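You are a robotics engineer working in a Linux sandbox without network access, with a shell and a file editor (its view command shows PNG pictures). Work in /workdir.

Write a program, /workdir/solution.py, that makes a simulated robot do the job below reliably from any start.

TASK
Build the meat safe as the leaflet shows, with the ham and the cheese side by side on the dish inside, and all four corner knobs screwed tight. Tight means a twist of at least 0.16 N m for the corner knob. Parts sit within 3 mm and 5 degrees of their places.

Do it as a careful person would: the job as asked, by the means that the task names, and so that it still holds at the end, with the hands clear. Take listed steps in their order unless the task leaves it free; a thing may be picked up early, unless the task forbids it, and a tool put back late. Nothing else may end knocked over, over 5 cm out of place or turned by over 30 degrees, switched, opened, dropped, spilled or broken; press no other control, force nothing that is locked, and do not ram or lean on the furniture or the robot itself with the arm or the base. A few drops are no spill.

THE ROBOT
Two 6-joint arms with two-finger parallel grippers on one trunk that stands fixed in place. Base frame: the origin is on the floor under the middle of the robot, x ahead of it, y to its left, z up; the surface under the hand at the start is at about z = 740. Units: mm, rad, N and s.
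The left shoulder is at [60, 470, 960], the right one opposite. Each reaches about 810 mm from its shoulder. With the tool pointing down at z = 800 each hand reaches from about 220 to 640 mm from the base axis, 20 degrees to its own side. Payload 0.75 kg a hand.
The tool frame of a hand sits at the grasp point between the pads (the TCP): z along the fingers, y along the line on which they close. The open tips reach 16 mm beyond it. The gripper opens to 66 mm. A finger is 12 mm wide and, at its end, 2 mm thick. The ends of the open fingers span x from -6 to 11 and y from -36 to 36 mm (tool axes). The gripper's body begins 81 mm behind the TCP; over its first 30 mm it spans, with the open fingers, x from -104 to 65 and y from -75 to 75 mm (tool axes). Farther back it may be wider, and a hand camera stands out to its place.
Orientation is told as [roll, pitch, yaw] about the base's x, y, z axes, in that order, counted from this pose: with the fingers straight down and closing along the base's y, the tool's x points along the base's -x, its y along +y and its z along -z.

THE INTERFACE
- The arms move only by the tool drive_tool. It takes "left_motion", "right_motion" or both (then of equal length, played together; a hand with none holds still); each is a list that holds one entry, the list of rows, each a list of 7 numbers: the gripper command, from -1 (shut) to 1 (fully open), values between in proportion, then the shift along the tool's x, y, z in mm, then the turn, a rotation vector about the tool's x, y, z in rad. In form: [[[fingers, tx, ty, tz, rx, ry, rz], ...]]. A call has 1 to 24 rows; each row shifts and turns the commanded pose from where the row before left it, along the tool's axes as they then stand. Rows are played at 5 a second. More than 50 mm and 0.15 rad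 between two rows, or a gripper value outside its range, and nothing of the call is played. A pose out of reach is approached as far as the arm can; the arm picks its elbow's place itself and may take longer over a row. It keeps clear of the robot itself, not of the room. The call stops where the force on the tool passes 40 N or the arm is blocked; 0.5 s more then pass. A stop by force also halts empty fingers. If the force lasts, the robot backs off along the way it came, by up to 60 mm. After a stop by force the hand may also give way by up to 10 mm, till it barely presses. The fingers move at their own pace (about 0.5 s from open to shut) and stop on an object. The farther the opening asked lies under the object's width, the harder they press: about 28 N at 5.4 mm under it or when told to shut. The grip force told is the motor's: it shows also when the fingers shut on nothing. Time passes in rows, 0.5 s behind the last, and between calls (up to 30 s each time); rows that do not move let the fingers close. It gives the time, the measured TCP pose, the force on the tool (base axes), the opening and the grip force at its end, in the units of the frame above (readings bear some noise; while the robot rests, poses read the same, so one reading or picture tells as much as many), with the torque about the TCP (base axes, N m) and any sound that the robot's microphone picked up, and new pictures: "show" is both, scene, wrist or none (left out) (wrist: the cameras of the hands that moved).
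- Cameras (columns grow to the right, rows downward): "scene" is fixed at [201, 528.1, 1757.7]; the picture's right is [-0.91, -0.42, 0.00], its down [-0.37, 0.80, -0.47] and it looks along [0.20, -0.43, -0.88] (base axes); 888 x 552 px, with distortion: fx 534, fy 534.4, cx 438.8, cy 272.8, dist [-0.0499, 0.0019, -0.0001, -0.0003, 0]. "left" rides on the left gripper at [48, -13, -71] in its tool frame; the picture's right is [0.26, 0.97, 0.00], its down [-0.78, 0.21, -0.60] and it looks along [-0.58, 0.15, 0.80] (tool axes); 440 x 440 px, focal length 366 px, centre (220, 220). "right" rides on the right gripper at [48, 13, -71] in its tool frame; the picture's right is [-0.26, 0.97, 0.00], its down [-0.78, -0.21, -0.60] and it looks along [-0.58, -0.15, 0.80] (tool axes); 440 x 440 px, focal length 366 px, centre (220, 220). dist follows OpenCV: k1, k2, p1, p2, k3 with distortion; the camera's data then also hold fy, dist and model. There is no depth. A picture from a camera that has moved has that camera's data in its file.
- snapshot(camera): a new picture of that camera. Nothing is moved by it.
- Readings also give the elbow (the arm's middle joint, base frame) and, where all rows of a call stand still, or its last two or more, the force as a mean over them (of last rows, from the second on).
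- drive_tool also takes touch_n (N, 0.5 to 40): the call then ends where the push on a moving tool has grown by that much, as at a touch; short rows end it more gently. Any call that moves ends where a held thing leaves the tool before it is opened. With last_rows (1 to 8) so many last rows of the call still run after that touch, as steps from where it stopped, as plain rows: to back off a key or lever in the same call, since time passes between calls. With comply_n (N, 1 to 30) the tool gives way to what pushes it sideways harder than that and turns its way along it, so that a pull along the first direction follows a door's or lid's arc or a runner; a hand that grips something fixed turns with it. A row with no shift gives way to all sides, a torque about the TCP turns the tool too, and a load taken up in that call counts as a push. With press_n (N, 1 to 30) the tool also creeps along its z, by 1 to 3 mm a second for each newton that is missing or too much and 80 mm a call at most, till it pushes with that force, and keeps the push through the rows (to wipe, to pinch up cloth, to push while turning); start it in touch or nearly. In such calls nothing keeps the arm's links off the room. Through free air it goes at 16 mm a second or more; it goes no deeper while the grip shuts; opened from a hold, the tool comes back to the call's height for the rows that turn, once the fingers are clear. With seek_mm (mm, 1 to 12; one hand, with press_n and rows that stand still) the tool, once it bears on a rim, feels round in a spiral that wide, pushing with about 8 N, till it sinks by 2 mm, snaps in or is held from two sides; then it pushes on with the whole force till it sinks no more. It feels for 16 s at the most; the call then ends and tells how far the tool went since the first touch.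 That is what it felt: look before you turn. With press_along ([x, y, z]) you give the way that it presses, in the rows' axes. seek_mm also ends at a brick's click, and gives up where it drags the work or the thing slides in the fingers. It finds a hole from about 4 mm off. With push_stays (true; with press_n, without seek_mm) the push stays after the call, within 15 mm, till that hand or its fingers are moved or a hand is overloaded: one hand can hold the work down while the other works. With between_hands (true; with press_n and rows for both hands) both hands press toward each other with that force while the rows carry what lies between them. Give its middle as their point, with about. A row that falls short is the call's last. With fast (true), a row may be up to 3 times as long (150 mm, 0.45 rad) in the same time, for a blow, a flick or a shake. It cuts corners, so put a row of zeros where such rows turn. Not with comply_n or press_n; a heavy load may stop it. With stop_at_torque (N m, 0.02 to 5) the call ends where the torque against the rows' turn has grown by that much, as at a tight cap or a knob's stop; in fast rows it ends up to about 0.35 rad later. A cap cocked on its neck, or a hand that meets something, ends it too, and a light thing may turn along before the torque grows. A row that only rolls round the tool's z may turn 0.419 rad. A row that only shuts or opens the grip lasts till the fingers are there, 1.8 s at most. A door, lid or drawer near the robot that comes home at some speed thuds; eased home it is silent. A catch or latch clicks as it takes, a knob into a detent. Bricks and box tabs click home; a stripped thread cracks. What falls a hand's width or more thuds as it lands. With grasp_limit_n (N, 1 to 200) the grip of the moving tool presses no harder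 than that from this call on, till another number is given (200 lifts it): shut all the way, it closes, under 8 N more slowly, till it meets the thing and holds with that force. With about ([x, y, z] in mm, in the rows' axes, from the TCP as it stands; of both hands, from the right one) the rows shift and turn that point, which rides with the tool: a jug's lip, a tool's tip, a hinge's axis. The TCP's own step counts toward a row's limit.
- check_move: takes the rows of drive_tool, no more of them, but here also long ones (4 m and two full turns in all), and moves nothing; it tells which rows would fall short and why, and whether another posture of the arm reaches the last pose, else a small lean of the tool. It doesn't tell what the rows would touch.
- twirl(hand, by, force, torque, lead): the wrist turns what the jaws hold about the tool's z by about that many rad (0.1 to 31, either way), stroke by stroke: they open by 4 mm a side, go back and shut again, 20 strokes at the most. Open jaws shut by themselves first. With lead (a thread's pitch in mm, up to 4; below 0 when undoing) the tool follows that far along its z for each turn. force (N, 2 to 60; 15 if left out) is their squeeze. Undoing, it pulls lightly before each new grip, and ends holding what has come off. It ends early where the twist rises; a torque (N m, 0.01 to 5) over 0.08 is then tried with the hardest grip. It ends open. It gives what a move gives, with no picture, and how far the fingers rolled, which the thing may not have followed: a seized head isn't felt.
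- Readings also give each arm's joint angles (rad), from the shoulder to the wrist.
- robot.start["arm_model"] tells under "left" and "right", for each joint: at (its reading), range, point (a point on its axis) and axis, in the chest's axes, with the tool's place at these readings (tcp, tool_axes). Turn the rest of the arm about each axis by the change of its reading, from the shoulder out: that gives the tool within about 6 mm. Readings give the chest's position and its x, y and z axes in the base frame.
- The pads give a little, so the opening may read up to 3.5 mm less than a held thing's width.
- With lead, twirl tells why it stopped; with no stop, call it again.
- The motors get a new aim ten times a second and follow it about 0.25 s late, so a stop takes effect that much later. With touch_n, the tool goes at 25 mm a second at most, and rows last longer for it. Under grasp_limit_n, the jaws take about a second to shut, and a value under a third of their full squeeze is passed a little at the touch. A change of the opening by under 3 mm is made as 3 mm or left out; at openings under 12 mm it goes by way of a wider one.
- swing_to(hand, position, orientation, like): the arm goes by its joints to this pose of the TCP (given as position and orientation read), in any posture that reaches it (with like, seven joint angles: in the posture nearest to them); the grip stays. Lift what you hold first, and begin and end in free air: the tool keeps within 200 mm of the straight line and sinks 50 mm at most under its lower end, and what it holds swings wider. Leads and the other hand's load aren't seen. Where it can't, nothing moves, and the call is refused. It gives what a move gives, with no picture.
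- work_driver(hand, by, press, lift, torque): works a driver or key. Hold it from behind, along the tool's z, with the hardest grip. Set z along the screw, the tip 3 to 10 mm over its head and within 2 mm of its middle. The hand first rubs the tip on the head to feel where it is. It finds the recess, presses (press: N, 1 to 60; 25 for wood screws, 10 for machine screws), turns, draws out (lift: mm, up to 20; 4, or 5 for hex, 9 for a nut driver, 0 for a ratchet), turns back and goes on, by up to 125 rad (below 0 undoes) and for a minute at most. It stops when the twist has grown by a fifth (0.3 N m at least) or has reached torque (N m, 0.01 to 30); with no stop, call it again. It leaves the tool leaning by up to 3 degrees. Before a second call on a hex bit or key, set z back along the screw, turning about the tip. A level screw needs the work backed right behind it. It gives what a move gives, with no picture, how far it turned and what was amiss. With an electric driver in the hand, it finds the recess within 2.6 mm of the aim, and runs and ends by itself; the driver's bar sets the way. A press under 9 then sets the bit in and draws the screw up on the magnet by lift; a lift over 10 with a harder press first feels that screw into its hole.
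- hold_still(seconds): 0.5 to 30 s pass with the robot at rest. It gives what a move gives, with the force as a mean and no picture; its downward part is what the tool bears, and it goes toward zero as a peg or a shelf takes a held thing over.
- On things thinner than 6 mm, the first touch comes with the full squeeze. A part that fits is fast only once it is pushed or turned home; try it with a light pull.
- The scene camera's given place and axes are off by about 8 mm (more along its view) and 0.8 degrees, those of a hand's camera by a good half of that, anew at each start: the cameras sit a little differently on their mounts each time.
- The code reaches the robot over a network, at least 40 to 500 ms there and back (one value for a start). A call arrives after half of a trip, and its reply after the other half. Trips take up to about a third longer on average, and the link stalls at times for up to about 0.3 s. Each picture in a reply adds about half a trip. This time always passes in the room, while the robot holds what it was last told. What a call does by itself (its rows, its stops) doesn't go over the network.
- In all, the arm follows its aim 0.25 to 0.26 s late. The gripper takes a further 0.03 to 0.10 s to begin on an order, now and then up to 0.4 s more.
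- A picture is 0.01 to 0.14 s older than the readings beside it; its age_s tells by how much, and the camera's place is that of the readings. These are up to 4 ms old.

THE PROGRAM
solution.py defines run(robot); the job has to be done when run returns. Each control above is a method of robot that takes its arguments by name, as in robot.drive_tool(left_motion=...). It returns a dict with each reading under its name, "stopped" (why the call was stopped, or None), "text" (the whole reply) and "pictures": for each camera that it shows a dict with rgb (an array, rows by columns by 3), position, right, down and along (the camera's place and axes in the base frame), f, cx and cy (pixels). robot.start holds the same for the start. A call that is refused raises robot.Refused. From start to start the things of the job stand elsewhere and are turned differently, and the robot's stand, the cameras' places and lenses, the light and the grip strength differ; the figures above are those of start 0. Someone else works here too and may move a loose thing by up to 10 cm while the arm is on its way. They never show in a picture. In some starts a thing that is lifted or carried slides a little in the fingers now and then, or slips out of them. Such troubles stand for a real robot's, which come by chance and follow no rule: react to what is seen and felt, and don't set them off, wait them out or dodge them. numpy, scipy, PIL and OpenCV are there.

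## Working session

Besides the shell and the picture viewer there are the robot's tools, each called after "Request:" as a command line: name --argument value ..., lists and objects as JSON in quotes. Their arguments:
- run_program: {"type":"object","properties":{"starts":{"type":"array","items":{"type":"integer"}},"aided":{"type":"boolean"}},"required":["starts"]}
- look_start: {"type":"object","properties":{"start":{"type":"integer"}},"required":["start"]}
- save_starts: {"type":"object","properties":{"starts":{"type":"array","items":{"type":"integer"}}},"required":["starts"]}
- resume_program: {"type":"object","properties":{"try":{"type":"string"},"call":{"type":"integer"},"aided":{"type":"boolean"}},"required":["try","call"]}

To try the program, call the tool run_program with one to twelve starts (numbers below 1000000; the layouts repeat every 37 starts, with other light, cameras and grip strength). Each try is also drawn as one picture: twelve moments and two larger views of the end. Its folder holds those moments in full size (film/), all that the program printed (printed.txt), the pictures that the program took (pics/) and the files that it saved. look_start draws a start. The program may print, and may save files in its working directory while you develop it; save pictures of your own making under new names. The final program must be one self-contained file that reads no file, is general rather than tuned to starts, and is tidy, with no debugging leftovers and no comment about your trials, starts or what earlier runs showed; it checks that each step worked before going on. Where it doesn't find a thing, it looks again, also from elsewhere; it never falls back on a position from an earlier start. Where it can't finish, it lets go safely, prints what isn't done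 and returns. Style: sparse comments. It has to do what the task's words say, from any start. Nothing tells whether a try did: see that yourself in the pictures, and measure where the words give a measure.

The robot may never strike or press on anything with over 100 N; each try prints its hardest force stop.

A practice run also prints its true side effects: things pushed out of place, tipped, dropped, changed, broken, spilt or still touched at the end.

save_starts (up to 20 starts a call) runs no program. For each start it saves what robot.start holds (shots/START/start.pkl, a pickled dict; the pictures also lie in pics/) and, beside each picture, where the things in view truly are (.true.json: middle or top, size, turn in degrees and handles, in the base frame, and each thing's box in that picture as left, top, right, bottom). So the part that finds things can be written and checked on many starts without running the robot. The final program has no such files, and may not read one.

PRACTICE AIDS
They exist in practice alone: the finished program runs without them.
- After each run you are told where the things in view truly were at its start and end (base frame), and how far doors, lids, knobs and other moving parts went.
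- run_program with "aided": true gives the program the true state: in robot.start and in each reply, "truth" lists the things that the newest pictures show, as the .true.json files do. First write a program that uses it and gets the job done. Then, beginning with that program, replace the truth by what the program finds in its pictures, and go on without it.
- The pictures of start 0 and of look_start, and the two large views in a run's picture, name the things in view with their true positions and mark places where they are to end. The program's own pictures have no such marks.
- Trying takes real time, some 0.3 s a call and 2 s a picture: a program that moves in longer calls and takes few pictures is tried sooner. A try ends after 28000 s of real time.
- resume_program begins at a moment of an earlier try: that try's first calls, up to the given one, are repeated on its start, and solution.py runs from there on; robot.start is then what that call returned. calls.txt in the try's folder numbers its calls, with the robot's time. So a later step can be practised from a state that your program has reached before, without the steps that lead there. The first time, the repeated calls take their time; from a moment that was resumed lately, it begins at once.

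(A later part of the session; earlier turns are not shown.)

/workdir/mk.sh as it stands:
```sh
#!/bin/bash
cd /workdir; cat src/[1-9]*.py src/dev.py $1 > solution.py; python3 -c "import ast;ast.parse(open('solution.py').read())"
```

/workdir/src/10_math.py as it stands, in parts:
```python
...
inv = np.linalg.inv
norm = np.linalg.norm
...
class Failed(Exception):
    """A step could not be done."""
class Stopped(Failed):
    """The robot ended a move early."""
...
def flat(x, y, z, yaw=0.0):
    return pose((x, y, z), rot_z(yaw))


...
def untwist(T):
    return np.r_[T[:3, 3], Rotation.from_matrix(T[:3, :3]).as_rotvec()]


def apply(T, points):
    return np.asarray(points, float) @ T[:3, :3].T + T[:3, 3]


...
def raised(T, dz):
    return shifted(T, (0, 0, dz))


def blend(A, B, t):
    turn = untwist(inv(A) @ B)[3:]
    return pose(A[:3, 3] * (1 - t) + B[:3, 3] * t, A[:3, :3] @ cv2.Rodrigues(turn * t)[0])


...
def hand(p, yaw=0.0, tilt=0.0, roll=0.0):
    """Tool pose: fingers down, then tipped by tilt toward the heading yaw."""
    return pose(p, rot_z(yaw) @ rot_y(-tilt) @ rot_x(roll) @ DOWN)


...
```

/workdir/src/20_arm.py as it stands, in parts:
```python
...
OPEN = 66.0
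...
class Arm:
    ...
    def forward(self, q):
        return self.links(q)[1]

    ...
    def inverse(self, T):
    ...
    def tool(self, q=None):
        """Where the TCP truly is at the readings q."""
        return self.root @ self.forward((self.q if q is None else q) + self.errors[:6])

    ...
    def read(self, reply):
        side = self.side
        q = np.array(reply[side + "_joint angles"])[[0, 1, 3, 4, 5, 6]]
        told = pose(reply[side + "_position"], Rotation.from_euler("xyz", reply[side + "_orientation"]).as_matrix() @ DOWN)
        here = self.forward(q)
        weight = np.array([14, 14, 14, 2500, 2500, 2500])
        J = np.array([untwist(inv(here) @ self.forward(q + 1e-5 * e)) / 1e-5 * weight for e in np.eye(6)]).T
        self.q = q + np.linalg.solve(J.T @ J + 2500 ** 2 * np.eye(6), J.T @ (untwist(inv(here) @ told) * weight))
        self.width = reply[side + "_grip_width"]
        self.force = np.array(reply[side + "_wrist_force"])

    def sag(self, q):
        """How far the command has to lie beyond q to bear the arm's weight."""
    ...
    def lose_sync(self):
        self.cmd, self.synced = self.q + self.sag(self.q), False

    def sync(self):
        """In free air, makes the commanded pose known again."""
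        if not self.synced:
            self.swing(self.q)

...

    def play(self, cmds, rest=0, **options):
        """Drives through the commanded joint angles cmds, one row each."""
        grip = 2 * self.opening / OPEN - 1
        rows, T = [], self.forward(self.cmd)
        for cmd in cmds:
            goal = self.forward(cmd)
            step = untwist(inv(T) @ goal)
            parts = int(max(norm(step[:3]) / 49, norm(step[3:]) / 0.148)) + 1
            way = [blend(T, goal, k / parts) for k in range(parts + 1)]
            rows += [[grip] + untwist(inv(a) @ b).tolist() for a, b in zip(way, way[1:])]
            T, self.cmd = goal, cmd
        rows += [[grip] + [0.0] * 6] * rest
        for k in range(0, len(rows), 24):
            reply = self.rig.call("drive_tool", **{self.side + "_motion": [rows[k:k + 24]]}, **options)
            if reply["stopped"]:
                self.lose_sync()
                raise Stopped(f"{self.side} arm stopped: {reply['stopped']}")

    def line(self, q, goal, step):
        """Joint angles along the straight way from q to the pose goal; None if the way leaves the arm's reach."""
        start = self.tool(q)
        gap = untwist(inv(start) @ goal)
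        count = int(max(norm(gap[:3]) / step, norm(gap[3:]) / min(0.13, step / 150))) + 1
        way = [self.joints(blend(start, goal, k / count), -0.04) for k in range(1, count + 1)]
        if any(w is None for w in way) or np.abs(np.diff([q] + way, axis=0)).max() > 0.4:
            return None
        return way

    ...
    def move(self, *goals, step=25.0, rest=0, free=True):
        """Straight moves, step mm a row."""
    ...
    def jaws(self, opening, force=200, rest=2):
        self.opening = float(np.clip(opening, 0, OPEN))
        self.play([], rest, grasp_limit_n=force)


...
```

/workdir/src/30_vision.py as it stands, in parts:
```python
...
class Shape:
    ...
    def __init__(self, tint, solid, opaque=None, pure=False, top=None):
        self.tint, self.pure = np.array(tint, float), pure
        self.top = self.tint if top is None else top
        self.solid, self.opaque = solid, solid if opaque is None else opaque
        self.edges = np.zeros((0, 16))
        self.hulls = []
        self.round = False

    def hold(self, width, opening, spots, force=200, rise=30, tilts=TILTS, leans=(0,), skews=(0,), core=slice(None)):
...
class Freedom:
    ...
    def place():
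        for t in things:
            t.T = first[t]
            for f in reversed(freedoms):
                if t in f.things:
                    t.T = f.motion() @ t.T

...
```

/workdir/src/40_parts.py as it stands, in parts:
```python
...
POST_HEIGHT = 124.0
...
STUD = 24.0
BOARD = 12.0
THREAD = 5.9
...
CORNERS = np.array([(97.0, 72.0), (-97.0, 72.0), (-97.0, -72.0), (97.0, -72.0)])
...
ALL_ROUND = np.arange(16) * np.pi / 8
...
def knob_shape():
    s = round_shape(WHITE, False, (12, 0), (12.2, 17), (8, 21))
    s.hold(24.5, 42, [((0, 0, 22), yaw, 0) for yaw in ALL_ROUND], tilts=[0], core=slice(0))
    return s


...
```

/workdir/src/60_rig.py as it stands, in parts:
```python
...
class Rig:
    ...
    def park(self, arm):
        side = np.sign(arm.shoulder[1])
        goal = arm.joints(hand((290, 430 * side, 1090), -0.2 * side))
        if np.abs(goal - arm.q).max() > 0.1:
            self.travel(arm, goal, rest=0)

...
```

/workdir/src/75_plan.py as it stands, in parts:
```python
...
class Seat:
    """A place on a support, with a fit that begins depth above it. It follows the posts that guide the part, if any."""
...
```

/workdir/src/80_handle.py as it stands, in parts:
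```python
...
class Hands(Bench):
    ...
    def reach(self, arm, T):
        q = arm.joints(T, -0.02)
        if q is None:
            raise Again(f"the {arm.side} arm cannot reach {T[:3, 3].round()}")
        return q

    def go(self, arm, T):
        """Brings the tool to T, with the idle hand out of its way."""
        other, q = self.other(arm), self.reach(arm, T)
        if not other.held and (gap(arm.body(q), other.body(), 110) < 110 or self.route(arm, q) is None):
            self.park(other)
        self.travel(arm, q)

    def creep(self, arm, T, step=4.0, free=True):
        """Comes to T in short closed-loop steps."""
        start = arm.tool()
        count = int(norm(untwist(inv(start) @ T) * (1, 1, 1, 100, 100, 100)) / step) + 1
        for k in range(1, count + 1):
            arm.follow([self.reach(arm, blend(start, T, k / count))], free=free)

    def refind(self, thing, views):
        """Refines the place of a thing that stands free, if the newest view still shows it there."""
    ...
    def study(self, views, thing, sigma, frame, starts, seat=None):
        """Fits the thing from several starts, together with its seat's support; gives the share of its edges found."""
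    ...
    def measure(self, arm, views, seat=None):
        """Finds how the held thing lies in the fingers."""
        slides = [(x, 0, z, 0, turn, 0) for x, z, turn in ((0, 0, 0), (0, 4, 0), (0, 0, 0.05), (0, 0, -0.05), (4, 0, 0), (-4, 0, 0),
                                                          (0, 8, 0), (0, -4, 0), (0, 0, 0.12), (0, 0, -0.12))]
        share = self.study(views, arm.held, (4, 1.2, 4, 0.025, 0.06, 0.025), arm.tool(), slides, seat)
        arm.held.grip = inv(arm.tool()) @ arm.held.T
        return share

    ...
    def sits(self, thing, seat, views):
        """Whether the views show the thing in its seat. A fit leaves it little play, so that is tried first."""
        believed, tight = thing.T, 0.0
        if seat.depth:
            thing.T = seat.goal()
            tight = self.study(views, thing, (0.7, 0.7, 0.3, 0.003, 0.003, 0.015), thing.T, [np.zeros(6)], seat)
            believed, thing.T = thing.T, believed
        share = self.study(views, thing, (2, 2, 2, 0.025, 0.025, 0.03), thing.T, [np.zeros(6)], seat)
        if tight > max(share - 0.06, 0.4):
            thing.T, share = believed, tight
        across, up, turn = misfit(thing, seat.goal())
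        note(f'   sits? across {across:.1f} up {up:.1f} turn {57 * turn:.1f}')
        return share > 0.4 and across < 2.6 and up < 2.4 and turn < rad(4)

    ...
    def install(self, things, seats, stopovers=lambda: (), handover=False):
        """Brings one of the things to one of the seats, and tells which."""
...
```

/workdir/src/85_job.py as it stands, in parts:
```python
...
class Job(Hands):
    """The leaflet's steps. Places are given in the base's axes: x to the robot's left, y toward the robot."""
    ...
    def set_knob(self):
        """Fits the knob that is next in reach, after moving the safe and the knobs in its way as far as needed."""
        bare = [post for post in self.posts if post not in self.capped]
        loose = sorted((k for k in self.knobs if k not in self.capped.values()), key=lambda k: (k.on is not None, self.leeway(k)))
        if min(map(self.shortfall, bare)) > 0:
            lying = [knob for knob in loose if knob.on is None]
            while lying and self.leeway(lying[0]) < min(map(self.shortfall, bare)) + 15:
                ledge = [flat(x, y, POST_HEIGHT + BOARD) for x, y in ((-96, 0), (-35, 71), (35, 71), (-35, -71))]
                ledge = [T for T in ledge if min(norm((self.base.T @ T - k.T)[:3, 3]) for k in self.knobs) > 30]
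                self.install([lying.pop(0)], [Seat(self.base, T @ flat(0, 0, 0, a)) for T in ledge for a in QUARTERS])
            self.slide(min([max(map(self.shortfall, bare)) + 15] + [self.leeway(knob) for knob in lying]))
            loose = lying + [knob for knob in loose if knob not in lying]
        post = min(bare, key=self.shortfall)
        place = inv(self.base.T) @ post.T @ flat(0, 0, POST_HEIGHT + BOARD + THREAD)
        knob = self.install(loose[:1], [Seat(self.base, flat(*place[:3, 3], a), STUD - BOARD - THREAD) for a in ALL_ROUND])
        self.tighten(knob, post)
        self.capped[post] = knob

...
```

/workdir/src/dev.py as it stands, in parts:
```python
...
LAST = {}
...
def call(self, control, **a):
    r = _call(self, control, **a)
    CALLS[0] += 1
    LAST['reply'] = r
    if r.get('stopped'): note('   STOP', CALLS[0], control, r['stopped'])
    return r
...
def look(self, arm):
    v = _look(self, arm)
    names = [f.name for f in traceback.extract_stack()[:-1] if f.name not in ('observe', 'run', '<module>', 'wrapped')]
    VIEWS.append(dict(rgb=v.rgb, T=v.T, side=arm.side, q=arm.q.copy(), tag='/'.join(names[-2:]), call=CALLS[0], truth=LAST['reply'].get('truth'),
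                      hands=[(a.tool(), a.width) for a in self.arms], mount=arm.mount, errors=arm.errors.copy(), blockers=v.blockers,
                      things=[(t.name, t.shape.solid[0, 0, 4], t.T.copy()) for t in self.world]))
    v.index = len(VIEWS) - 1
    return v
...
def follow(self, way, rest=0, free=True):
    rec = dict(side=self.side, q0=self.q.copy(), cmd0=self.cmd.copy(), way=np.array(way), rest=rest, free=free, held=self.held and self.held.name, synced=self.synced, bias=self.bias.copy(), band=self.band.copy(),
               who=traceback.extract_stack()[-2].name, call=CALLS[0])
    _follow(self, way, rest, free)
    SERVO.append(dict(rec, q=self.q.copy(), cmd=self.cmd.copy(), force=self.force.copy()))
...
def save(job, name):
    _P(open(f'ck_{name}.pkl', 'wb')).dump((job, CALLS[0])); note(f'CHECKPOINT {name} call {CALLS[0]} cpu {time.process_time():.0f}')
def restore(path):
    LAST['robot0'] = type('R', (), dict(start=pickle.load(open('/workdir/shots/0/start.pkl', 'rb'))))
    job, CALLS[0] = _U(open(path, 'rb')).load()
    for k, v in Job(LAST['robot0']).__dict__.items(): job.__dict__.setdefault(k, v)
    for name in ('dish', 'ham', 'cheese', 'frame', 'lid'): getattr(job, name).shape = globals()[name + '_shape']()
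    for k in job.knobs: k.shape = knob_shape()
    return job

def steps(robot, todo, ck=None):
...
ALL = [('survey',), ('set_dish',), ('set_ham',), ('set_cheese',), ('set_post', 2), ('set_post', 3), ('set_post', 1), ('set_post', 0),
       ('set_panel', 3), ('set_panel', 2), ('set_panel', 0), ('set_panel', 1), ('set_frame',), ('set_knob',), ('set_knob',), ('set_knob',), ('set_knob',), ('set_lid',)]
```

```bash
cd /workdir && cat runs/022_start25/log.txt | cut -c1-260
```

```text
PLAN knob right 0.3 tilt 0 [ 0.  0. 22.]   call 716
   refind knob [0] share 1.00 of 48 moved [ 0.03 -0.52 -0.18 -0.   -0.    0.18]
   refind knob [0, 1] share 0.98 of 48 moved [ 0.05 -0.1  -0.27  0.   -0.    0.74]
   refind knob [0, 1, 2] share 0.96 of 48 moved [ 0.11  0.03 -0.25  0.   -0.    1.08]
   shut 23.8 miss [-1.22 -0.53 -0.54 -0.05 -0.28 -0.51]
   study knob [3] share 0.96 of 25 moved [ 0.27 -0.35  0.27  0.1   0.57  0.08]
   study knob [4, 5, 6] share 0.97 of 97 moved [ 0.07  0.44  0.2   0.64 -0.37  0.08] base 21/63 [0.02 0.36 0.15]
   try 0 15:-0.9(1.5) 12:+0.2(0.7) 11:+0.1(1.3) 10:-0.9(1.5) 10:-0.2(0.3) 3:+0.9(1.7) -1:+1.2(1.3) -2:+1.7(1.4) [0.2 0.2 7.3]
   study knob [7, 8] share 0.95 of 57 moved [ 0.11 -1.07 -0.24 -0.01  0.   -0.08] base 17/57 [-0.28 -0.6   0.04]
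   study knob [7, 8] share 0.98 of 56 moved [-0.04 -0.34 -0.07 -0.8   0.23 -0.25] base 17/57 [ 0.03 -0.34  0.04]
   sits? across 0.5 up -0.3 turn 0.0
   study knob [9, 10] share 1.00 of 96 moved [ 0.5   0.92 -0.16  0.    0.02  0.15] base 32/71 [-0.22  0.62 -0.06]
   study knob [9, 10] share 1.00 of 96 moved [0.13 1.26 0.08 0.31 0.45 0.2 ] base 32/72 [ 0.13  0.27 -0.01]
   sits? across 0.5 up -0.2 turn 0.0
   twirl None 18.326 7 [ 3.64 -2.33 16.95]
   study knob [11, 12] share 0.83 of 89 moved [-0.05  0.36 -0.25 -0.02 -0.03 -0.  ] base 3/10 [-0.04  1.15  0.18]
   height 2.9 0.83
   twirl None 18.326 8 [ 6.45 -2.3  19.55]
   study knob [13, 14] share 0.95 of 96 moved [ 0.03  0.03  0.3  -0.01  0.01  0.  ] base 0/0 [-1.04  0.41 -0.37]
   height 0.3 0.95
   STOP 797 twirl the twist at the wrist rose to the torque asked for
   twirl the twist at the wrist rose to the torque asked for 2.147 4 [ 2.53 -7.8  21.36]
   study knob [15, 16] share 0.82 of 90 moved [ 1.45 -1.05  0.19  0.01 -0.    0.  ] base 4/4 [ 1.96 -0.93  0.01]
   height 0.18 0.82
   STOP 813 twirl the twist at the wrist rose to the torque asked for
   twirl the twist at the wrist rose to the torque asked for 0.995 2 [-0.59 -1.65 20.28]
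   study knob [17, 18] share 0.76 of 89 moved [-0.32 -1.23  0.34 -0.01 -0.09 -0.  ] base 31/41 [-0.25 -0.64  0.48]
   height 0.3 0.76
CHECKPOINT set_knob1 call 819 cpu 22
PLAN knob right 0.5 tilt 0 [ 0.  0. 22.]   call 819
   refind knob [19] share 1.00 of 48 moved [ 0.06 -0.67 -0.43  0.   -0.    0.25]
   refind knob [19, 20] share 1.00 of 48 moved [ 0.12 -0.04 -0.29  0.   -0.    0.8 ]
   refind knob [19, 20, 21] share 0.98 of 48 moved [ 0.01  0.05 -0.12  0.   -0.    1.31]
   shut 23.8 miss [ 0.13  0.2  -0.51 -0.16 -0.17  0.33]
   study knob [22] share 1.00 of 22 moved [-0.27 -0.28  0.19  0.12  0.11  0.04]
   study knob [23, 24, 25] share 0.90 of 101 moved [ 1.04  0.38  0.25 -0.35 -2.18  0.11] base 30/60 [-0.31 -1.37  0.32]
   try 0 15:-1.3(1.8) 12:+0.0(1.2) 11:-1.9(1.3) 10:-3.3(1.3) 10:-2.7(1.1) 10:-2.3(0.8) 3:+0.0(0.2) -1:+1.0(0.7) -2:+1.4(1.1) [2.5 1.6 5.4]
   study knob [26, 27] share 0.98 of 56 moved [ 0.76 -0.65  0.08  0.01 -0.01 -0.04] base 26/31 [-1.14  0.57 -0.46]
   study knob [26, 27] share 0.98 of 56 moved [ 0.51  0.14  0.73  0.34 -0.35 -0.15] base 26/30 [ 0.05 -0.13 -0.  ]
   sits? across 3.1 up 0.1 turn 0.0
   try 1 15:-0.6(1.3) 12:+1.6(1.0) 11:+0.0(0.7) 3:+1.5(0.7) 2:+1.7(0.5) -2:+5.3(0.6) [-0.9 -1.1  7. ]
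   study knob [28, 29] share 0.88 of 56 moved [ 0.78  0.14  0.35  0.94 -2.4   0.43] base 25/34 [-0.9   0.33 -0.01]
   try 2 15:+0.9(0.3) 12:+0.5(0.6) 11:-1.7(0.8) 3:+0.8(0.8) -1:+4.4(1.3) -2:+4.9(1.5) [ 0.6 -0.5  8.9]
   try 3 15:-0.4(0.8) 12:-1.8(0.5) 11:-0.5(0.5) 3:+4.2(1.3) 2:+1.4(1.5) -2:+4.8(1.8) [0.2 0.9 7.5]
   study knob [30, 31, 32] share 0.85 of 103 moved [ 0.68  0.23 -0.39  1.06 -2.37  0.53] base 25/47 [ 0.78 -0.58 -0.11]
   try 4 15:-0.7(1.2) 12:-1.2(1.1) 11:-1.7(0.2) 3:+2.6(1.1) 2:+1.7(0.7) -2:+5.1(0.6) [-0.2  2.   8.9]
   try 5 15:+1.7(0.1) 12:-0.2(1.3) 11:-0.7(1.4) 10:+0.4(0.5) 3:+3.0(1.1) 2:+1.8(0.7) -2:+5.1(1.2) [2.5 2.2 8.5]
   study knob [33, 34] share 0.88 of 59 moved [-0.14 -0.09 -0.15 -0.01 -1.62  0.19] base 26/35 [0.01 0.49 0.17]
   try 6 15:+3.7(0.8) 12:+0.9(1.3) 11:+1.1(0.3) 3:+0.9(0.5) -1:+4.6(0.9) -2:+5.1(1.2) [2.1 1.3 9. ]
   try 7 15:-0.6(0.2) 12:+0.7(0.7) 11:+1.5(1.0) 10:+2.0(1.9) 10:+0.6(0.9) 3:+3.2(0.2) 2:+1.3(0.4) -2:+4.7(0.9) [ 1.4  1.  10.5]
   study knob [35, 36] share 0.68 of 60 moved [-0.09  0.24  0.33 -0.02  0.03  0.05] base 25/33 [-0.18 -0.35 -0.03]
   study knob [35, 36] share 0.80 of 59 moved [ 0.21  0.28  0.26  0.9  -1.52 -0.27] base 25/34 [0.15 0.1  0.03]
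   sits? across 0.9 up 3.3 turn 1.8
   study knob [37, 38, 39] share 0.91 of 89 moved [ 1.3   0.39  0.11  0.17 -3.3  -0.1 ] base 46/63 [0.14 0.45 0.27]
   try 8 15:-0.1(3.0) 12:-0.4(1.9) 11:+0.3(0.4) 3:+0.6(1.0) -1:+4.1(1.3) -2:+4.5(1.4) [-1.7 -3.4  7. ]
   study knob [40, 41] share 0.47 of 57 moved [ 0.17 -0.99  0.14  0.    0.   -0.02] base 49/58 [ 0.07 -0.12  0.2 ]
   study knob [40, 41] share 0.76 of 55 moved [-0.02 -0.07  0.79  0.47 -1.33  0.01] base 37/58 [ 0.41 -0.36  0.3 ]
   sits? across 2.1 up 3.6 turn 1.3
   try 9 15:+0.6(0.1) 12:-0.1(0.7) 11:+0.5(0.4) 3:+0.3(0.3) -1:+2.0(0.6) -2:+2.4(1.5) [2.  2.8 9.3]
   study knob [42, 43] share 0.93 of 54 moved [ 0.7  -0.05  0.1  -0.01 -0.02 -0.1 ] base 51/57 [-0.14 -0.23 -0.19]
   study knob [42, 43] share 0.93 of 55 moved [ 0.16 -0.2  -0.16 -0.49 -1.52 -0.33] base 52/57 [ 0.26 -0.01 -0.01]
   sits? across 0.8 up 0.1 turn 0.0
   study knob [44, 45] share 1.00 of 96 moved [ 1.13 -0.24 -0.23 -0.    0.05  0.19] base 63/69 [ 0.94  0.29 -0.35]
   study knob [44, 45] share 1.00 of 96 moved [ 0.77 -0.07 -0.44  0.06  0.49  0.48] base 61/69 [ 0.51 -0.02 -0.02]
   sits? across 1.1 up -0.2 turn 0.0
   twirl None 8.238 4 [ 2.17 -1.85 24.1 ]
   study knob [46, 47] share 0.86 of 87 moved [ 0.02 -0.03  0.11 -0.02  0.02  0.  ] base 6/13 [0.35 0.36 0.94]
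   height 4.92 0.86
   twirl None 9.076 7 [-0.16  2.06 13.15]
   study knob [48, 49] share 0.81 of 88 moved [-0.19  1.47 -0.26 -0.07  0.07  0.  ] base 0/9 [ 0.21 -0.26 -0.3 ]
   height 3.17 0.81
   twirl None 8.308 4 [ 1.54 -2.73 29.19]
   study knob [50, 51] share 1.00 of 96 moved [ 0.4  -1.03  0.06  0.06  0.02  0.  ] base 1/12 [0.   1.08 0.58]
   height 1.9 1.0
   twirl None 12.217 8 [ 0.63 -0.62 25.94]
   study knob [52, 53] share 0.83 of 96 moved [ 0.08  0.15 -0.22 -0.   -0.    0.  ] base 0/10 [ 0.72 -0.46 -0.2 ]
   height -0.25 0.83
   STOP 1028 twirl it turns too hard, or the strokes slip, at about 0.10 N m
   twirl it turns too hard, or the strokes slip, at about 0.10 N m 1.501 3 [14.41  6.24 25.49]
   study knob [54, 55] share 0.83 of 96 moved [-0.02 -1.36 -0.03  0.07  0.01 -0.  ] base 3/20 [-1.98 -1.2  -0.74]
   height -0.05 0.83
   STOP 1046 twirl the grip shut on nothing
   twirl the grip shut on nothing 1.414 2 [16.02  8.45 19.37]
   study knob [56, 57] share 0.88 of 96 moved [-0.04 -0.32  0.08  0.05  0.   -0.  ] base 2/20 [-0.13  0.05  0.59]
   height 0.06 0.88
   STOP 1064 twirl the grip shut on nothing
   twirl the grip shut on nothing 1.85 2 [12.45  8.76 23.56]
   study knob [58, 59] share 0.82 of 96 moved [-0.68 -1.04 -0.2   0.05 -0.01 -0.  ] base 9/17 [-0.82 -0.88  0.35]
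   height -0.23 0.82
FAILED a corner knob is not tight
Traceback (most recent call last):
  File "solution.py", line 1765, in steps
    getattr(job, step[0])(*step[1:])
    ~~~~~~~~~~~~~~~~~~~~~^^^^^^^^^^^
  File "solution.py", line 1698, in set_knob
    self.tighten(knob, post)
    ~~~~~~~~~~~~^^^^^^^^^^^^
  File "solution.py", line 1681, in tighten
    raise Failed("a corner knob is not tight")
<run_path>.Failed: a corner knob is not tight
```

```bash
cd /workdir && python3 - <<'E'
p='src/20_arm.py'; s=open(p).read()
s=s.replace('''        self.force = np.array(reply[side + "_wrist_force"])
''','''        self.force = np.array(reply[side + "_wrist_force"])
        self.twist = -told[:3, 2] @ reply[side + "_moment"]
''')
s=s.replace('''    def line(self, q, goal, step):''','''    def roll(self, turn, rest=0):
        """Turns the tool about its own z, by the last joint alone."""
        count = int(abs(turn) / 0.41) + 1
        self.cmd = self.cmd + (0, 0, 0, 0, 0, self.sign * turn)
        self.drive([[0, 0, 0, 0, 0, turn / count]] * count + [[0] * 6] * rest)

    def line(self, q, goal, step):''')
a=s.index('    def play('); b=s.index('    def roll(')
s=s[:a]+'''    def drive(self, steps, **options):
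        rows = [[2 * self.opening / OPEN - 1, *map(float, step)] for step in steps]
        for k in range(0, len(rows), 24):
            reply = self.rig.call("drive_tool", **{self.side + "_motion": [rows[k:k + 24]]}, **options)
            if reply["stopped"]:
                self.lose_sync()
                raise Stopped(f"{self.side} arm stopped: {reply['stopped']}")

    def play(self, cmds, rest=0):
        """Drives through the commanded joint angles cmds, one row each."""
        steps, T = [], self.forward(self.cmd)
        for cmd in cmds:
            goal = self.forward(cmd)
            step = untwist(inv(T) @ goal)
            parts = int(max(norm(step[:3]) / 49, norm(step[3:]) / 0.148)) + 1
            way = [blend(T, goal, k / parts) for k in range(parts + 1)]
            steps += [untwist(inv(a) @ b) for a, b in zip(way, way[1:])]
            T, self.cmd = goal, cmd
        self.drive(steps + [[0] * 6] * rest)

'''+s[b:]
s=s.replace("self.play([], rest, grasp_limit_n=force)","self.drive([[0] * 6] * rest, grasp_limit_n=force)")
open(p,'w').write(s)
p='src/80_handle.py'; s=open(p).read()
s=s.replace("share = self.study(views, arm.held, (4, 1.2, 4, 0.025, 0.06, 0.025), arm.tool(), slides, seat)",
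"""sigma = np.array([4, 1.2, 4, 0.025, 0.06, 0.025]) * np.repeat([1, arm.held.shape.wobble], 3)
        share = self.study(views, arm.held, sigma, arm.tool(), [s for s in slides if abs(s[4]) <= 2 * sigma[4]], seat)""")
s=s.replace("(2, 2, 2, 0.025, 0.025, 0.03), thing.T","np.array([2, 2, 2, 0.025, 0.025, 0.03]) * np.repeat([1, thing.shape.wobble], 3), thing.T")
s=s.replace("across < 2.6 and","across < (4 if seat.depth else 2.6) and")
open(p,'w').write(s)
p='src/30_vision.py'; s=open(p).read()
s=s.replace("        self.round = False\n","        self.round, self.wobble = False, 1.0\n")
open(p,'w').write(s)
p='src/40_parts.py'; s=open(p).read()
s=s.replace("tilts=[0], core=slice(0))\n","tilts=[0], core=slice(0))\n    s.wobble = 0.05\n")
open(p,'w').write(s)
p='src/dev.py'; s=open(p).read()
s=s.replace("    for k in job.knobs: k.shape = knob_shape()\n","    for k in job.knobs: k.shape = knob_shape()\n    for t in job.world: t.shape.__dict__.setdefault('wobble', 1.0)\n")
open(p,'w').write(s)
p='src/85_job.py'; s=open(p).read()
s=s.replace('''        place = inv(self.base.T) @ post.T @ flat(0, 0, POST_HEIGHT + BOARD + THREAD)
        knob = self.install(loose[:1], [Seat(self.base, flat(*place[:3, 3], a), STUD - BOARD - THREAD) for a in ALL_ROUND])
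''','''        corner = next(CORNERS[k] for k in self.corners if self.corners[k] is post)
        seats = [Seat(self.base, flat(*corner, POST_HEIGHT + BOARD + THREAD, a), STUD - BOARD - THREAD, [post]) for a in ALL_ROUND]
        knob = self.install(loose[:1], seats)
''')
open(p,'w').write(s)
E
cat > exp9.py <<'E'

def tighten(self, knob, post):
    save(self, 'on')
    arm = self.right
    def truth():
        r = self.call('snapshot', camera='right')
        return [(t['centre'], t['yaw']) for t in r['truth'] if 'knob' in t['name'] and norm(np.array(t['centre'][:2]) - knob.T[:2, 3]) < 30]
    def sound(): return [l for l in LAST['reply']['text'].split('\n') if not l.startswith(('left_', 'right_', 'chest', 'clock'))]
    def over(z, q5):
        T = hand(apply(knob.T, (0, 0, z)))
        return T @ flat(0, 0, 0, q5 - arm.inverse(arm.unroot @ T)[5] + arm.errors[5])
    arm.opening = 40
    self.go(arm, over(48, -2.8))
    self.park(self.left)
    arm.move(over(34, -2.8), step=5)
    for k in range(8):
        T = over(22, -2.8)
        self.creep(arm, T); self.creep(arm, T)
        m0 = apply(inv(T), arm.tool()[:3, 3])
        arm.jaws(0, 10, rest=5)
        if k == 0: arm.follow([self.reach(arm, raised(arm.tool(), -1.5))], free=False)
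        tw = []
        for n in range(2):
            arm.roll(2.8); tw.append((round(arm.twist, 2), round(1000 * (arm.cmd - arm.q)[5])))
        print(k, m0, apply(inv(T), arm.tool()[:3, 3]), round(arm.width, 1), tw, truth(), sound(), LAST['reply']['clock'])
        arm.jaws(40, rest=2)
        arm.roll(-5.6)
        knob.T = raised(knob.T, -0.89 * (k < 6))
    T = over(22, -2.8); self.creep(arm, T); self.creep(arm, T)
    arm.jaws(0, 200, rest=5)
    for n in range(40):
        arm.roll(0.04 if n < 25 else 0.2, rest=2)
        print(n, round(arm.twist, 2), round(1000 * (arm.cmd - arm.q)[5]), round(arm.q[5], 3), sound(), truth() if n % 4 == 0 else '')
    raise Failed('end')
Job.tighten = tighten

def run(robot):
    steps(robot, ALL[-5:], '/workdir/runs/022_start25/ck_set_knob1.pkl')
E
./mk.sh exp9.py
```

```text
(no output)
```

Request:
resume_program --try "022_start25" --call 819 --aided true

```text
start 25: the program crashed; ended at 1665 s after 54 calls; force stops 0; side effects: safe knob0 is still touched; picture: runs/023_start25/film.png
truly, at the start (base frame, mm): safe base middle [378.0, -47.0, 754.0], turned -88.0 degrees; larder dish middle [552.0, 8.0, 749.0], turned -91.0 degrees; piece of ham middle [574.0, -129.0, 759.0], turned -38.0 degrees; small cheese middle [650.0, -275.0, 758.0], turned -21.0 degrees; corner post middle [331.0, 140.0, 829.0], turned -95.0 degrees; corner post middle [391.0, 135.0, 829.0], turned 175.0 degrees; corner post middle [451.0, 130.0, 829.0], turned -95.0 degrees; corner post middle [510.0, 125.0, 829.0], turned -5.0 degrees; long mesh panel middle [369.0, 355.0, 810.0], turned 22.0 degrees; short mesh panel middle [387.0, 311.0, 810.0], turned 22.0 degrees; long mesh panel middle [405.0, 266.0,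 810.0], turned 22.0 degrees; short mesh panel middle [424.0, 222.0, 810.0], turned 22.0 degrees; top frame middle [377.0, -331.0, 746.0], turned -89.0 degrees; mesh lid middle [638.0, -431.0, 759.0], turned 67.0 degrees; corner knob middle [366.0, -523.0, 750.0], turned -100.0 degrees; corner knob middle [442.0, -604.0, 750.0], turned -115.0 degrees
truly, at the end (base frame, mm): safe base middle [381.0, -45.0, 754.0], turned -87.0 degrees; larder dish middle [381.0, -44.0, 774.0], turned -87.0 degrees; piece of ham middle [381.0, -8.0, 788.0], turned -88.0 degrees; small cheese middle [383.0, -79.0, 787.0], turned -81.0 degrees; corner post middle [304.0, 49.0, 834.0], turned -87.0 degrees; corner post middle [457.0, -139.0, 834.0], turned 90.0 degrees; corner post middle [448.0, 56.0, 834.0], turned -177.0 degrees; corner post middle [313.0, -145.0, 834.0], turned 0.0 degrees; long mesh panel middle [309.0, -47.0, 831.0], turned 93.0 degrees; short mesh panel middle [376.0, 52.0, 831.0], turned 3.0 degrees; long mesh panel middle [452.0, -41.0, 831.0], turned -87.0 degrees; short mesh panel middle [385.0, -141.0, 831.0], turned -177.0 degrees; top frame middle [380.0, -45.0, 900.0], turned 92.0 degrees; mesh lid middle [638.0, -431.0, 759.0], turned 67.0 degrees; corner knob middle [456.0, -139.0, 922.0], turned 33.0 degrees; corner knob middle [442.0, -604.0, 750.0], turned -115.0 degrees
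Traceback (most recent call last):
  File "solution.py", line 1822, in run
    steps(robot, ALL[-5:], '/workdir/runs/022_start25/ck_set_knob1.pkl')
    ~~~~~^^^^^^^^^^^^^^^^^^^^^^^^^^^^^^^^^^^^^^^^^^^^^^^^^^^^^^^^^^^^^^^
  File "solution.py", line 1778, in steps
    getattr(job, step[0])(*step[1:])
    ~~~~~~~~~~~~~~~~~~~~~^^^^^^^^^^^
  File "solution.py", line 1710, in set_knob
    self.tighten(knob, post)
    ~~~~~~~~~~~~^^^^^^^^^^^^
  File "solution.py", line 1809, in tighten
    print(k, m0, apply(inv(T), arm.tool()[:3, 3]), round(arm.width, 1), tw, truth(), sound(), LAST['reply']['clock'])
                                                                                              ~~~~~~~~~~~~~^^^^^^^^^
KeyError: 'clock'
```

```bash
cd /workdir && grep -n "CHECKPOINT\|try\|sits" runs/023_start25/log.txt | cut -c1-200 && python3 - <<'E'
s=open('exp9.py').read()
s=s.replace("    save(self, 'on')\n","").replace("tw, truth(), sound(), LAST['reply']['clock'])","tw, sound(), LAST['reply']['clock'], truth())")
s=s[:s.index('def run')]+'''def run(robot):
    LAST['robot'] = robot
    job = restore('/workdir/runs/023_start25/ck_on.pkl')
    knob = max((k for k in job.knobs if k.on), key=lambda k: k.T[2, 3])
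    tighten(job, knob, None)
'''
s=s.replace("    raise Failed('end')\n","")
open('exp9.py','w').write(s)
E
./mk.sh exp9.py
```

```text
8:   try 0 15:-0.3(1.4) 12:-1.9(0.9) 11:-2.5(1.3) 10:+0.4(2.6) 10:+0.4(0.8) 3:+1.4(0.9) -1:+1.1(0.3) -2:+1.7(0.3) [-2.  -2.   3.8]
11:   sits? across 1.7 up 0.2 turn 0.0
14:   sits? across 2.9 up 0.5 turn 0.0
15:CHECKPOINT on call 860 cpu 18
```

Request:
resume_program --try "023_start25" --call 860 --aided true

```text
start 25: the program crashed; ended at 1771 s after 68 calls; force stops 0; side effects: safe knob0 is still touched; picture: runs/024_start25/film.png
truly, at the start (base frame, mm): safe base middle [378.0, -47.0, 754.0], turned -88.0 degrees; larder dish middle [552.0, 8.0, 749.0], turned -91.0 degrees; piece of ham middle [574.0, -129.0, 759.0], turned -38.0 degrees; small cheese middle [650.0, -275.0, 758.0], turned -21.0 degrees; corner post middle [331.0, 140.0, 829.0], turned -95.0 degrees; corner post middle [391.0, 135.0, 829.0], turned 175.0 degrees; corner post middle [451.0, 130.0, 829.0], turned -95.0 degrees; corner post middle [510.0, 125.0, 829.0], turned -5.0 degrees; long mesh panel middle [369.0, 355.0, 810.0], turned 22.0 degrees; short mesh panel middle [387.0, 311.0, 810.0], turned 22.0 degrees; long mesh panel middle [405.0, 266.0, 810.0], turned 22.0 degrees; short mesh panel middle [424.0, 222.0, 810.0], turned 22.0 degrees; top frame middle [377.0, -331.0, 746.0], turned -89.0 degrees; mesh lid middle [638.0, -431.0, 759.0], turned 67.0 degrees; corner knob middle [366.0, -523.0, 750.0], turned -100.0 degrees; corner knob middle [442.0, -604.0, 750.0], turned -115.0 degrees
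truly, at the end (base frame, mm): safe base middle [381.0, -46.0, 754.0], turned -88.0 degrees; larder dish middle [382.0, -45.0, 774.0], turned -88.0 degrees; piece of ham middle [381.0, -8.0, 788.0], turned -88.0 degrees; small cheese middle [384.0, -80.0, 787.0], turned -81.0 degrees; corner post middle [305.0, 46.0, 834.0], turned -87.0 degrees; corner post middle [458.0, -142.0, 835.0], turned 90.0 degrees; corner post middle [449.0, 52.0, 834.0], turned -177.0 degrees; corner post middle [314.0, -149.0, 835.0], turned 0.0 degrees; long mesh panel middle [310.0, -50.0, 833.0], turned 93.0 degrees; short mesh panel middle [376.0, 49.0, 831.0], turned 2.0 degrees; long mesh panel middle [454.0, -44.0, 833.0], turned -87.0 degrees; short mesh panel middle [386.0, -145.0, 831.0], turned -177.0 degrees; top frame middle [381.0, -51.0, 905.0], turned 93.0 degrees; mesh lid middle [638.0, -431.0, 759.0], turned 67.0 degrees; corner knob middle [458.0, -146.0, 917.0], turned -22.0 degrees; corner knob middle [442.0, -604.0, 750.0], turned -115.0 degrees
0 [-0.75 -0.71  0.84] [-0.91  0.03  3.27] 24.5 [(np.float64(0.01), 0), (np.float64(0.07), 8)] ["right joints allow a turn about the tool's z of: [0.175, -5.76]"] 1672.9 [([457.0, -139.0, 922.0], 30.0)]
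1 [-0.19 -1.   -0.4 ] [-1.54 -0.62  1.23] 23.8 [(np.float64(0.04), 7), (np.float64(0.05), 7)] ["right joints allow a turn about the tool's z of: [0.175, -5.76]"] 1686.5 [([456.0, -139.0, 921.0], 73.0)]
2 [ 1.05 -0.98 -1.78] [-0.68 -1.02  0.73] 24.1 [(np.float64(0.06), 6), (np.float64(0.06), 6)] ["right joints allow a turn about the tool's z of: [0.175, -5.76]"] 1699.9 [([456.0, -140.0, 920.0], 112.0)]
3 [ 0.46 -1.12 -0.24] [-0.34 -2.12  0.96] 23.8 [(np.float64(-0.01), 1), (np.float64(0.0), 2)] ["right joints allow a turn about the tool's z of: [0.175, -5.76]"] 1714.9 [([456.0, -139.0, 919.0], 161.0)]
4 [-0.37  0.16  0.06] [-1.6   0.1   1.61] 24.3 [(np.float64(-0.01), 4), (np.float64(0.05), 9)] ["right joints allow a turn about the tool's z of: [0.175, -5.76]"] 1728.8 [([456.0, -141.0, 918.0], -159.0)]
5 [ 0.2  -0.16  0.92] [ 0.82 -2.49  1.65] 23.8 [(np.float64(0.04), 1), (np.float64(0.05), 4)] ["right joints allow a turn about the tool's z of: [0.175, -5.76]"] 1742.9 [([457.0, -137.0, 917.0], -108.0)]
6 [-0.95  0.31  3.82] [ 0.05 -1.05 -0.06] 23.9 [(np.float64(0.06), 12), (np.float64(0.05), 5)] ["right joints allow a turn about the tool's z of: [0.175, -5.76]"] 1756.7 [([457.0, -138.0, 917.0], -13.0)]
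Traceback (most recent call last):
  File "solution.py", line 1823, in run
    tighten(job, knob, None)
    ~~~~~~~^^^^^^^^^^^^^^^^^
  File "solution.py", line 1807, in tighten
    arm.roll(2.8); tw.append((round(arm.twist, 2), round(1000 * (arm.cmd - arm.q)[5])))
    ~~~~~~~~^^^^^
  File "solution.py", line 278, in roll
    self.drive([[0, 0, 0, 0, 0, turn / count]] * count + [[0] * 6] * rest)
    ~~~~~~~~~~^^^^^^^^^^^^^^^^^^^^^^^^^^^^^^^^^^^^^^^^^^^^^^^^^^^^^^^^^^^^
  File "solution.py", line 260, in drive
    raise Stopped(f"{self.side} arm stopped: {reply['stopped']}")
<run_path>.Stopped: right arm stopped: stopped in row 6 (right hand): the held thing left the tool; the commanded pose is now the measured one
```

```bash
cd /workdir && python3 - <<'E'
s=open('exp9.py').read()
s=s.replace("for k in range(8):","for k in range(6):").replace("arm.jaws(0, 10, rest=5)","arm.jaws(0, 200, rest=4)")
s=s.replace('''        tw = []
        for n in range(2):
            arm.roll(2.8); tw.append((round(arm.twist, 2), round(1000 * (arm.cmd - arm.q)[5])))
''','''        arm.roll(5.6); tw = round(arm.twist, 2)
''').replace("tw, sound(),","tw,")
a=s.index('    for n in range(40)'); b=s.index('Job.tighten')
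s=s[:a]+'''    step, m = 0.15, 0
    for n in range(70):
        arm.roll(step, rest=2)
        if arm.twist > 0.1: step = 0.03
        if step < 0.1 or n % 4 == 0: print(n, round(arm.twist, 2), round(1000 * (arm.cmd - arm.q)[5]), round(arm.q[5], 3), sound()[1:], apply(inv(T), arm.tool()[:3, 3]), truth() if n % 2 == 0 else '')
        if norm(apply(inv(T), arm.tool()[:3, 3])[:2]) > 5 or arm.q[5] > 2.85: break
    arm.jaws(40); arm.move(raised(arm.tool(), 30)); print(truth())
'''+s[b:]
open('exp9.py','w').write(s)
E
./mk.sh exp9.py
```

```text
(no output)
```

Request:
resume_program --try "023_start25" --call 860 --aided true

```text
start 25: the program ran to its end; ended at 1773 s after 90 calls; force stops 0; side effects: none; picture: runs/025_start25/film.png
truly, at the start (base frame, mm): safe base middle [378.0, -47.0, 754.0], turned -88.0 degrees; larder dish middle [552.0, 8.0, 749.0], turned -91.0 degrees; piece of ham middle [574.0, -129.0, 759.0], turned -38.0 degrees; small cheese middle [650.0, -275.0, 758.0], turned -21.0 degrees; corner post middle [331.0, 140.0, 829.0], turned -95.0 degrees; corner post middle [391.0, 135.0, 829.0], turned 175.0 degrees; corner post middle [451.0, 130.0, 829.0], turned -95.0 degrees; corner post middle [510.0, 125.0, 829.0], turned -5.0 degrees; long mesh panel middle [369.0, 355.0, 810.0], turned 22.0 degrees; short mesh panel middle [387.0, 311.0, 810.0], turned 22.0 degrees; long mesh panel middle [405.0, 266.0, 810.0], turned 22.0 degrees; short mesh panel middle [424.0, 222.0, 810.0], turned 22.0 degrees; top frame middle [377.0, -331.0, 746.0], turned -89.0 degrees; mesh lid middle [638.0, -431.0, 759.0], turned 67.0 degrees; corner knob middle [366.0, -523.0, 750.0], turned -100.0 degrees; corner knob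 middle [442.0, -604.0, 750.0], turned -115.0 degrees
truly, at the end (base frame, mm): safe base middle [381.0, -45.0, 754.0], turned -87.0 degrees; larder dish middle [381.0, -44.0, 774.0], turned -87.0 degrees; piece of ham middle [381.0, -7.0, 788.0], turned -88.0 degrees; corner post middle [304.0, 49.0, 834.0], turned -86.0 degrees; corner post middle [457.0, -138.0, 834.0], turned 90.0 degrees; corner post middle [448.0, 56.0, 834.0], turned -177.0 degrees; long mesh panel middle [309.0, -47.0, 831.0], turned 93.0 degrees; short mesh panel middle [375.0, 52.0, 831.0], turned 3.0 degrees; long mesh panel middle [453.0, -40.0, 831.0], turned -87.0 degrees; short mesh panel middle [385.0, -141.0, 831.0], turned -177.0 degrees; top frame middle [380.0, -45.0, 900.0], turned 93.0 degrees; mesh lid middle [638.0, -431.0, 759.0], turned 67.0 degrees; corner knob middle [457.0, -138.0, 917.0], turned 10.0 degrees; corner knob middle [442.0, -604.0, 750.0], turned -115.0 degrees; corner knob middle [534.0, -590.0, 750.0], turned 93.0 degrees; post block middle [418.0, 133.0, 752.0], turned -95.0 degrees
0 [ 0.41 -0.28  0.51] [-0.4  -0.58  2.58] 23.9 0.04 1672.8 [([457.0, -139.0, 922.0], 28.0)]
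1 [ 0.76 -0.41  0.4 ] [ 0.35 -0.46  0.88] 23.4 0.06 1684.3 [([457.0, -140.0, 921.0], 68.0)]
2 [-0.37 -0.32  0.81] [-0.23 -1.23  0.62] 23.6 0.04 1695.7 [([457.0, -138.0, 921.0], 108.0)]
3 [ 0.79 -0.07 -0.83] [ 0.15 -0.7   0.57] 23.9 0.07 1707.0 [([457.0, -140.0, 919.0], 150.0)]
4 [-0.04 -0.2   0.92] [-0.18 -1.89  0.03] 23.4 0.05 1719.0 [([456.0, -138.0, 920.0], -170.0)]
5 [-0.84  0.37  2.  ] [-2.39  0.64  3.46] 23.6 0.04 1730.3 [([456.0, -140.0, 917.0], -132.0)]
0 0.06 8 -2.651 [] [ 0.37 -0.31  0.11] [([456.0, -139.0, 918.0], -139.0)]
4 0.05 8 -2.05 [] [ 0.09 -0.33 -0.4 ] [([455.0, -138.0, 918.0], -173.0)]
8 0.05 9 -1.451 [] [-0.07 -0.7  -0.69] [([456.0, -137.0, 919.0], 152.0)]
12 0.08 3 -0.846 [] [-0.54 -1.24 -1.04] [([457.0, -136.0, 919.0], 118.0)]
16 0.06 5 -0.248 [] [-1.31 -1.97 -1.06] [([458.0, -136.0, 919.0], 86.0)]
20 0.07 9 0.349 [] [-2.13 -3.09 -1.51] [([458.0, -136.0, 919.0], 52.0)]
24 0.07 15 0.943 [] [-1.85 -4.5  -2.01] [([457.0, -137.0, 920.0], 18.0)]
[([457.0, -138.0, 917.0], 10.0)]
```

```bash
cd /workdir && python3 - <<'E'
s=open('exp9.py').read()
a=s.index('    for k in range(6)'); b=s.index('Job.tighten')
s='''
def tighten(self, knob, post):
    arm = self.right
    def truth():
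        r = self.call('snapshot', camera='right')
        return [(t['centre'], t['yaw']) for t in r['truth'] if 'knob' in t['name'] and norm(np.array(t['centre'][:2]) - knob.T[:2, 3]) < 30]
    def sound(): return [l for l in LAST['reply']['text'].split('\\n') if not l.startswith(('left_', 'right', 'chest', 'clock'))]
    def over(z, q5):
        T = hand(apply(knob.T, (0, 0, z)))
        return T @ flat(0, 0, 0, q5 - arm.inverse(arm.unroot @ T)[5] + arm.errors[5])
    arm.opening = 40; arm.sync(); knob.T = raised(knob.T, -5.6)
    print(knob.T[:3, 3], truth())
    for k in range(4):
        arm.move(over(50, -0.8), step=10)
        self.refind(knob, [self.look(arm)])
        arm.move(over(34, -0.8), step=5)
        self.refind(knob, [self.look(arm)])
        T = over(22, -0.8); self.creep(arm, T); self.creep(arm, T)
        print(knob.T[:3, 3], truth())
        arm.jaws(0, 200, rest=5)
        print('grip', LAST['reply']['right_gripper_force'], arm.width)
        step = 0.12
        for n in range(22):
            arm.roll(step, rest=2)
            if arm.twist > 0.1: step = 0.04
            print(n, round(arm.twist, 2), round(1000 * (arm.cmd - arm.q)[5]), round(arm.q[5], 3), sound(), apply(inv(T), arm.tool()[:3, 3]), truth() if n % 3 == 0 else '')
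            if norm(apply(inv(T), arm.tool()[:3, 3])[:2]) > 5 or arm.q[5] > 0.8: break
        arm.jaws(40); arm.move(raised(arm.tool(), 30)); print(truth())
        if step < 0.1: break
def run(robot):
    LAST['robot'] = robot
    job = restore('/workdir/runs/023_start25/ck_on.pkl')
    knob = max((k for k in job.knobs if k.on), key=lambda k: k.T[2, 3])
    job.call('hold_still', seconds=0.5); job.right.lose_sync()
    tighten(job, knob, None)
'''
open('exp10.py','w').write(s)
E
./mk.sh exp10.py; tail -2 runs/025_start25/calls.txt
```

```text
949 1772.5 s drive_tool
950 1772.5 s snapshot
```

Request:
resume_program --try "025_start25" --call 950 --aided true

```text
start 25: the program ran to its end; ended at 1829 s after 47 calls; force stops 0; side effects: none; picture: runs/026_start25/film.png
truly, at the start (base frame, mm): safe base middle [378.0, -47.0, 754.0], turned -88.0 degrees; larder dish middle [552.0, 8.0, 749.0], turned -91.0 degrees; piece of ham middle [574.0, -129.0, 759.0], turned -38.0 degrees; small cheese middle [650.0, -275.0, 758.0], turned -21.0 degrees; corner post middle [331.0, 140.0, 829.0], turned -95.0 degrees; corner post middle [391.0, 135.0, 829.0], turned 175.0 degrees; corner post middle [451.0, 130.0, 829.0], turned -95.0 degrees; corner post middle [510.0, 125.0, 829.0], turned -5.0 degrees; long mesh panel middle [369.0, 355.0, 810.0], turned 22.0 degrees; short mesh panel middle [387.0, 311.0, 810.0], turned 22.0 degrees; long mesh panel middle [405.0, 266.0, 810.0], turned 22.0 degrees; short mesh panel middle [424.0, 222.0, 810.0], turned 22.0 degrees; top frame middle [377.0, -331.0, 746.0], turned -89.0 degrees; mesh lid middle [638.0, -431.0, 759.0], turned 67.0 degrees; corner knob middle [366.0, -523.0, 750.0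], turned -100.0 degrees; corner knob middle [442.0, -604.0, 750.0], turned -115.0 degrees
truly, at the end (base frame, mm): safe base middle [381.0, -45.0, 754.0], turned -87.0 degrees; larder dish middle [381.0, -44.0, 774.0], turned -87.0 degrees; piece of ham middle [381.0, -7.0, 788.0], turned -88.0 degrees; corner post middle [304.0, 49.0, 834.0], turned -86.0 degrees; corner post middle [457.0, -138.0, 834.0], turned 90.0 degrees; corner post middle [448.0, 56.0, 834.0], turned -177.0 degrees; long mesh panel middle [309.0, -47.0, 831.0], turned 93.0 degrees; short mesh panel middle [375.0, 52.0, 831.0], turned 3.0 degrees; long mesh panel middle [453.0, -40.0, 831.0], turned -87.0 degrees; short mesh panel middle [386.0, -141.0, 831.0], turned -177.0 degrees; top frame middle [379.0, -45.0, 900.0], turned 93.0 degrees; mesh lid middle [638.0, -431.0, 759.0], turned 67.0 degrees; corner knob middle [457.0, -138.0, 916.0], turned -35.0 degrees; corner knob middle [442.0, -604.0, 750.0], turned -115.0 degrees; corner knob middle [534.0, -590.0, 750.0], turned 93.0 degrees; post block middle [418.0, 133.0, 752.0], turned -95.0 degrees
[ 455.02 -138.58  905.94] [([457.0, -138.0, 917.0], 10.0)]
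[ 455.12 -137.77  905.05] [([457.0, -138.0, 917.0], 10.0)]
grip 27.5 23.4
0 0.04 8 -0.695 [] [-0.07  0.21  0.21] [([457.0, -138.0, 916.0], 4.0)]
1 0.1 5 -0.572 [] [0.05 0.29 0.25] 
2 0.1 7 -0.453 [] [0.09 0.3  0.27] 
3 0.2 11 -0.337 [] [0.02 0.31 0.25] [([457.0, -138.0, 916.0], -17.0)]
4 0.2 9 -0.295 [] [0.06 0.36 0.28] 
5 0.21 12 -0.258 [] [0.03 0.3  0.24] 
6 0.21 6 -0.213 [] [0.1  0.37 0.28] [([457.0, -138.0, 916.0], -24.0)]
7 0.27 12 -0.178 [] [0.07 0.35 0.27] 
8 0.25 8 -0.134 [] [0.08 0.41 0.3 ] 
9 0.28 11 -0.097 [] [0.08 0.34 0.35] [([457.0, -138.0, 916.0], -29.0)]
10 0.28 15 -0.061 [] [0.06 0.43 0.35] 
11 0.3 15 -0.021 [] [0.17 0.44 0.38] 
12 0.27 16 0.018 [] [0.22 0.53 0.41] [([457.0, -138.0, 916.0], -34.0)]
13 0.29 12 0.061 [] [0.26 0.99 0.52] 
14 0.28 12 0.102 [] [0.53 1.27 0.44] 
15 0.27 10 0.143 [] [0.75 1.77 0.4 ] [([457.0, -138.0, 916.0], -35.0)]
16 0.25 11 0.183 [] [0.75 1.49 0.34] 
17 0.06 2 0.232 [] [0.6  1.81 0.39] 
18 0.16 7 0.267 [] [0.64 1.78 0.42] [([459.0, -138.0, 917.0], -35.0)]
19 0.16 7 0.306 [] [0.6  1.78 0.4 ] 
20 0.23 9 0.344 [] [0.55 1.82 0.45] 
21 0.14 8 0.386 [] [0.45 2.07 0.39] [([460.0, -138.0, 917.0], -35.0)]
[([457.0, -138.0, 916.0], -35.0)]
```

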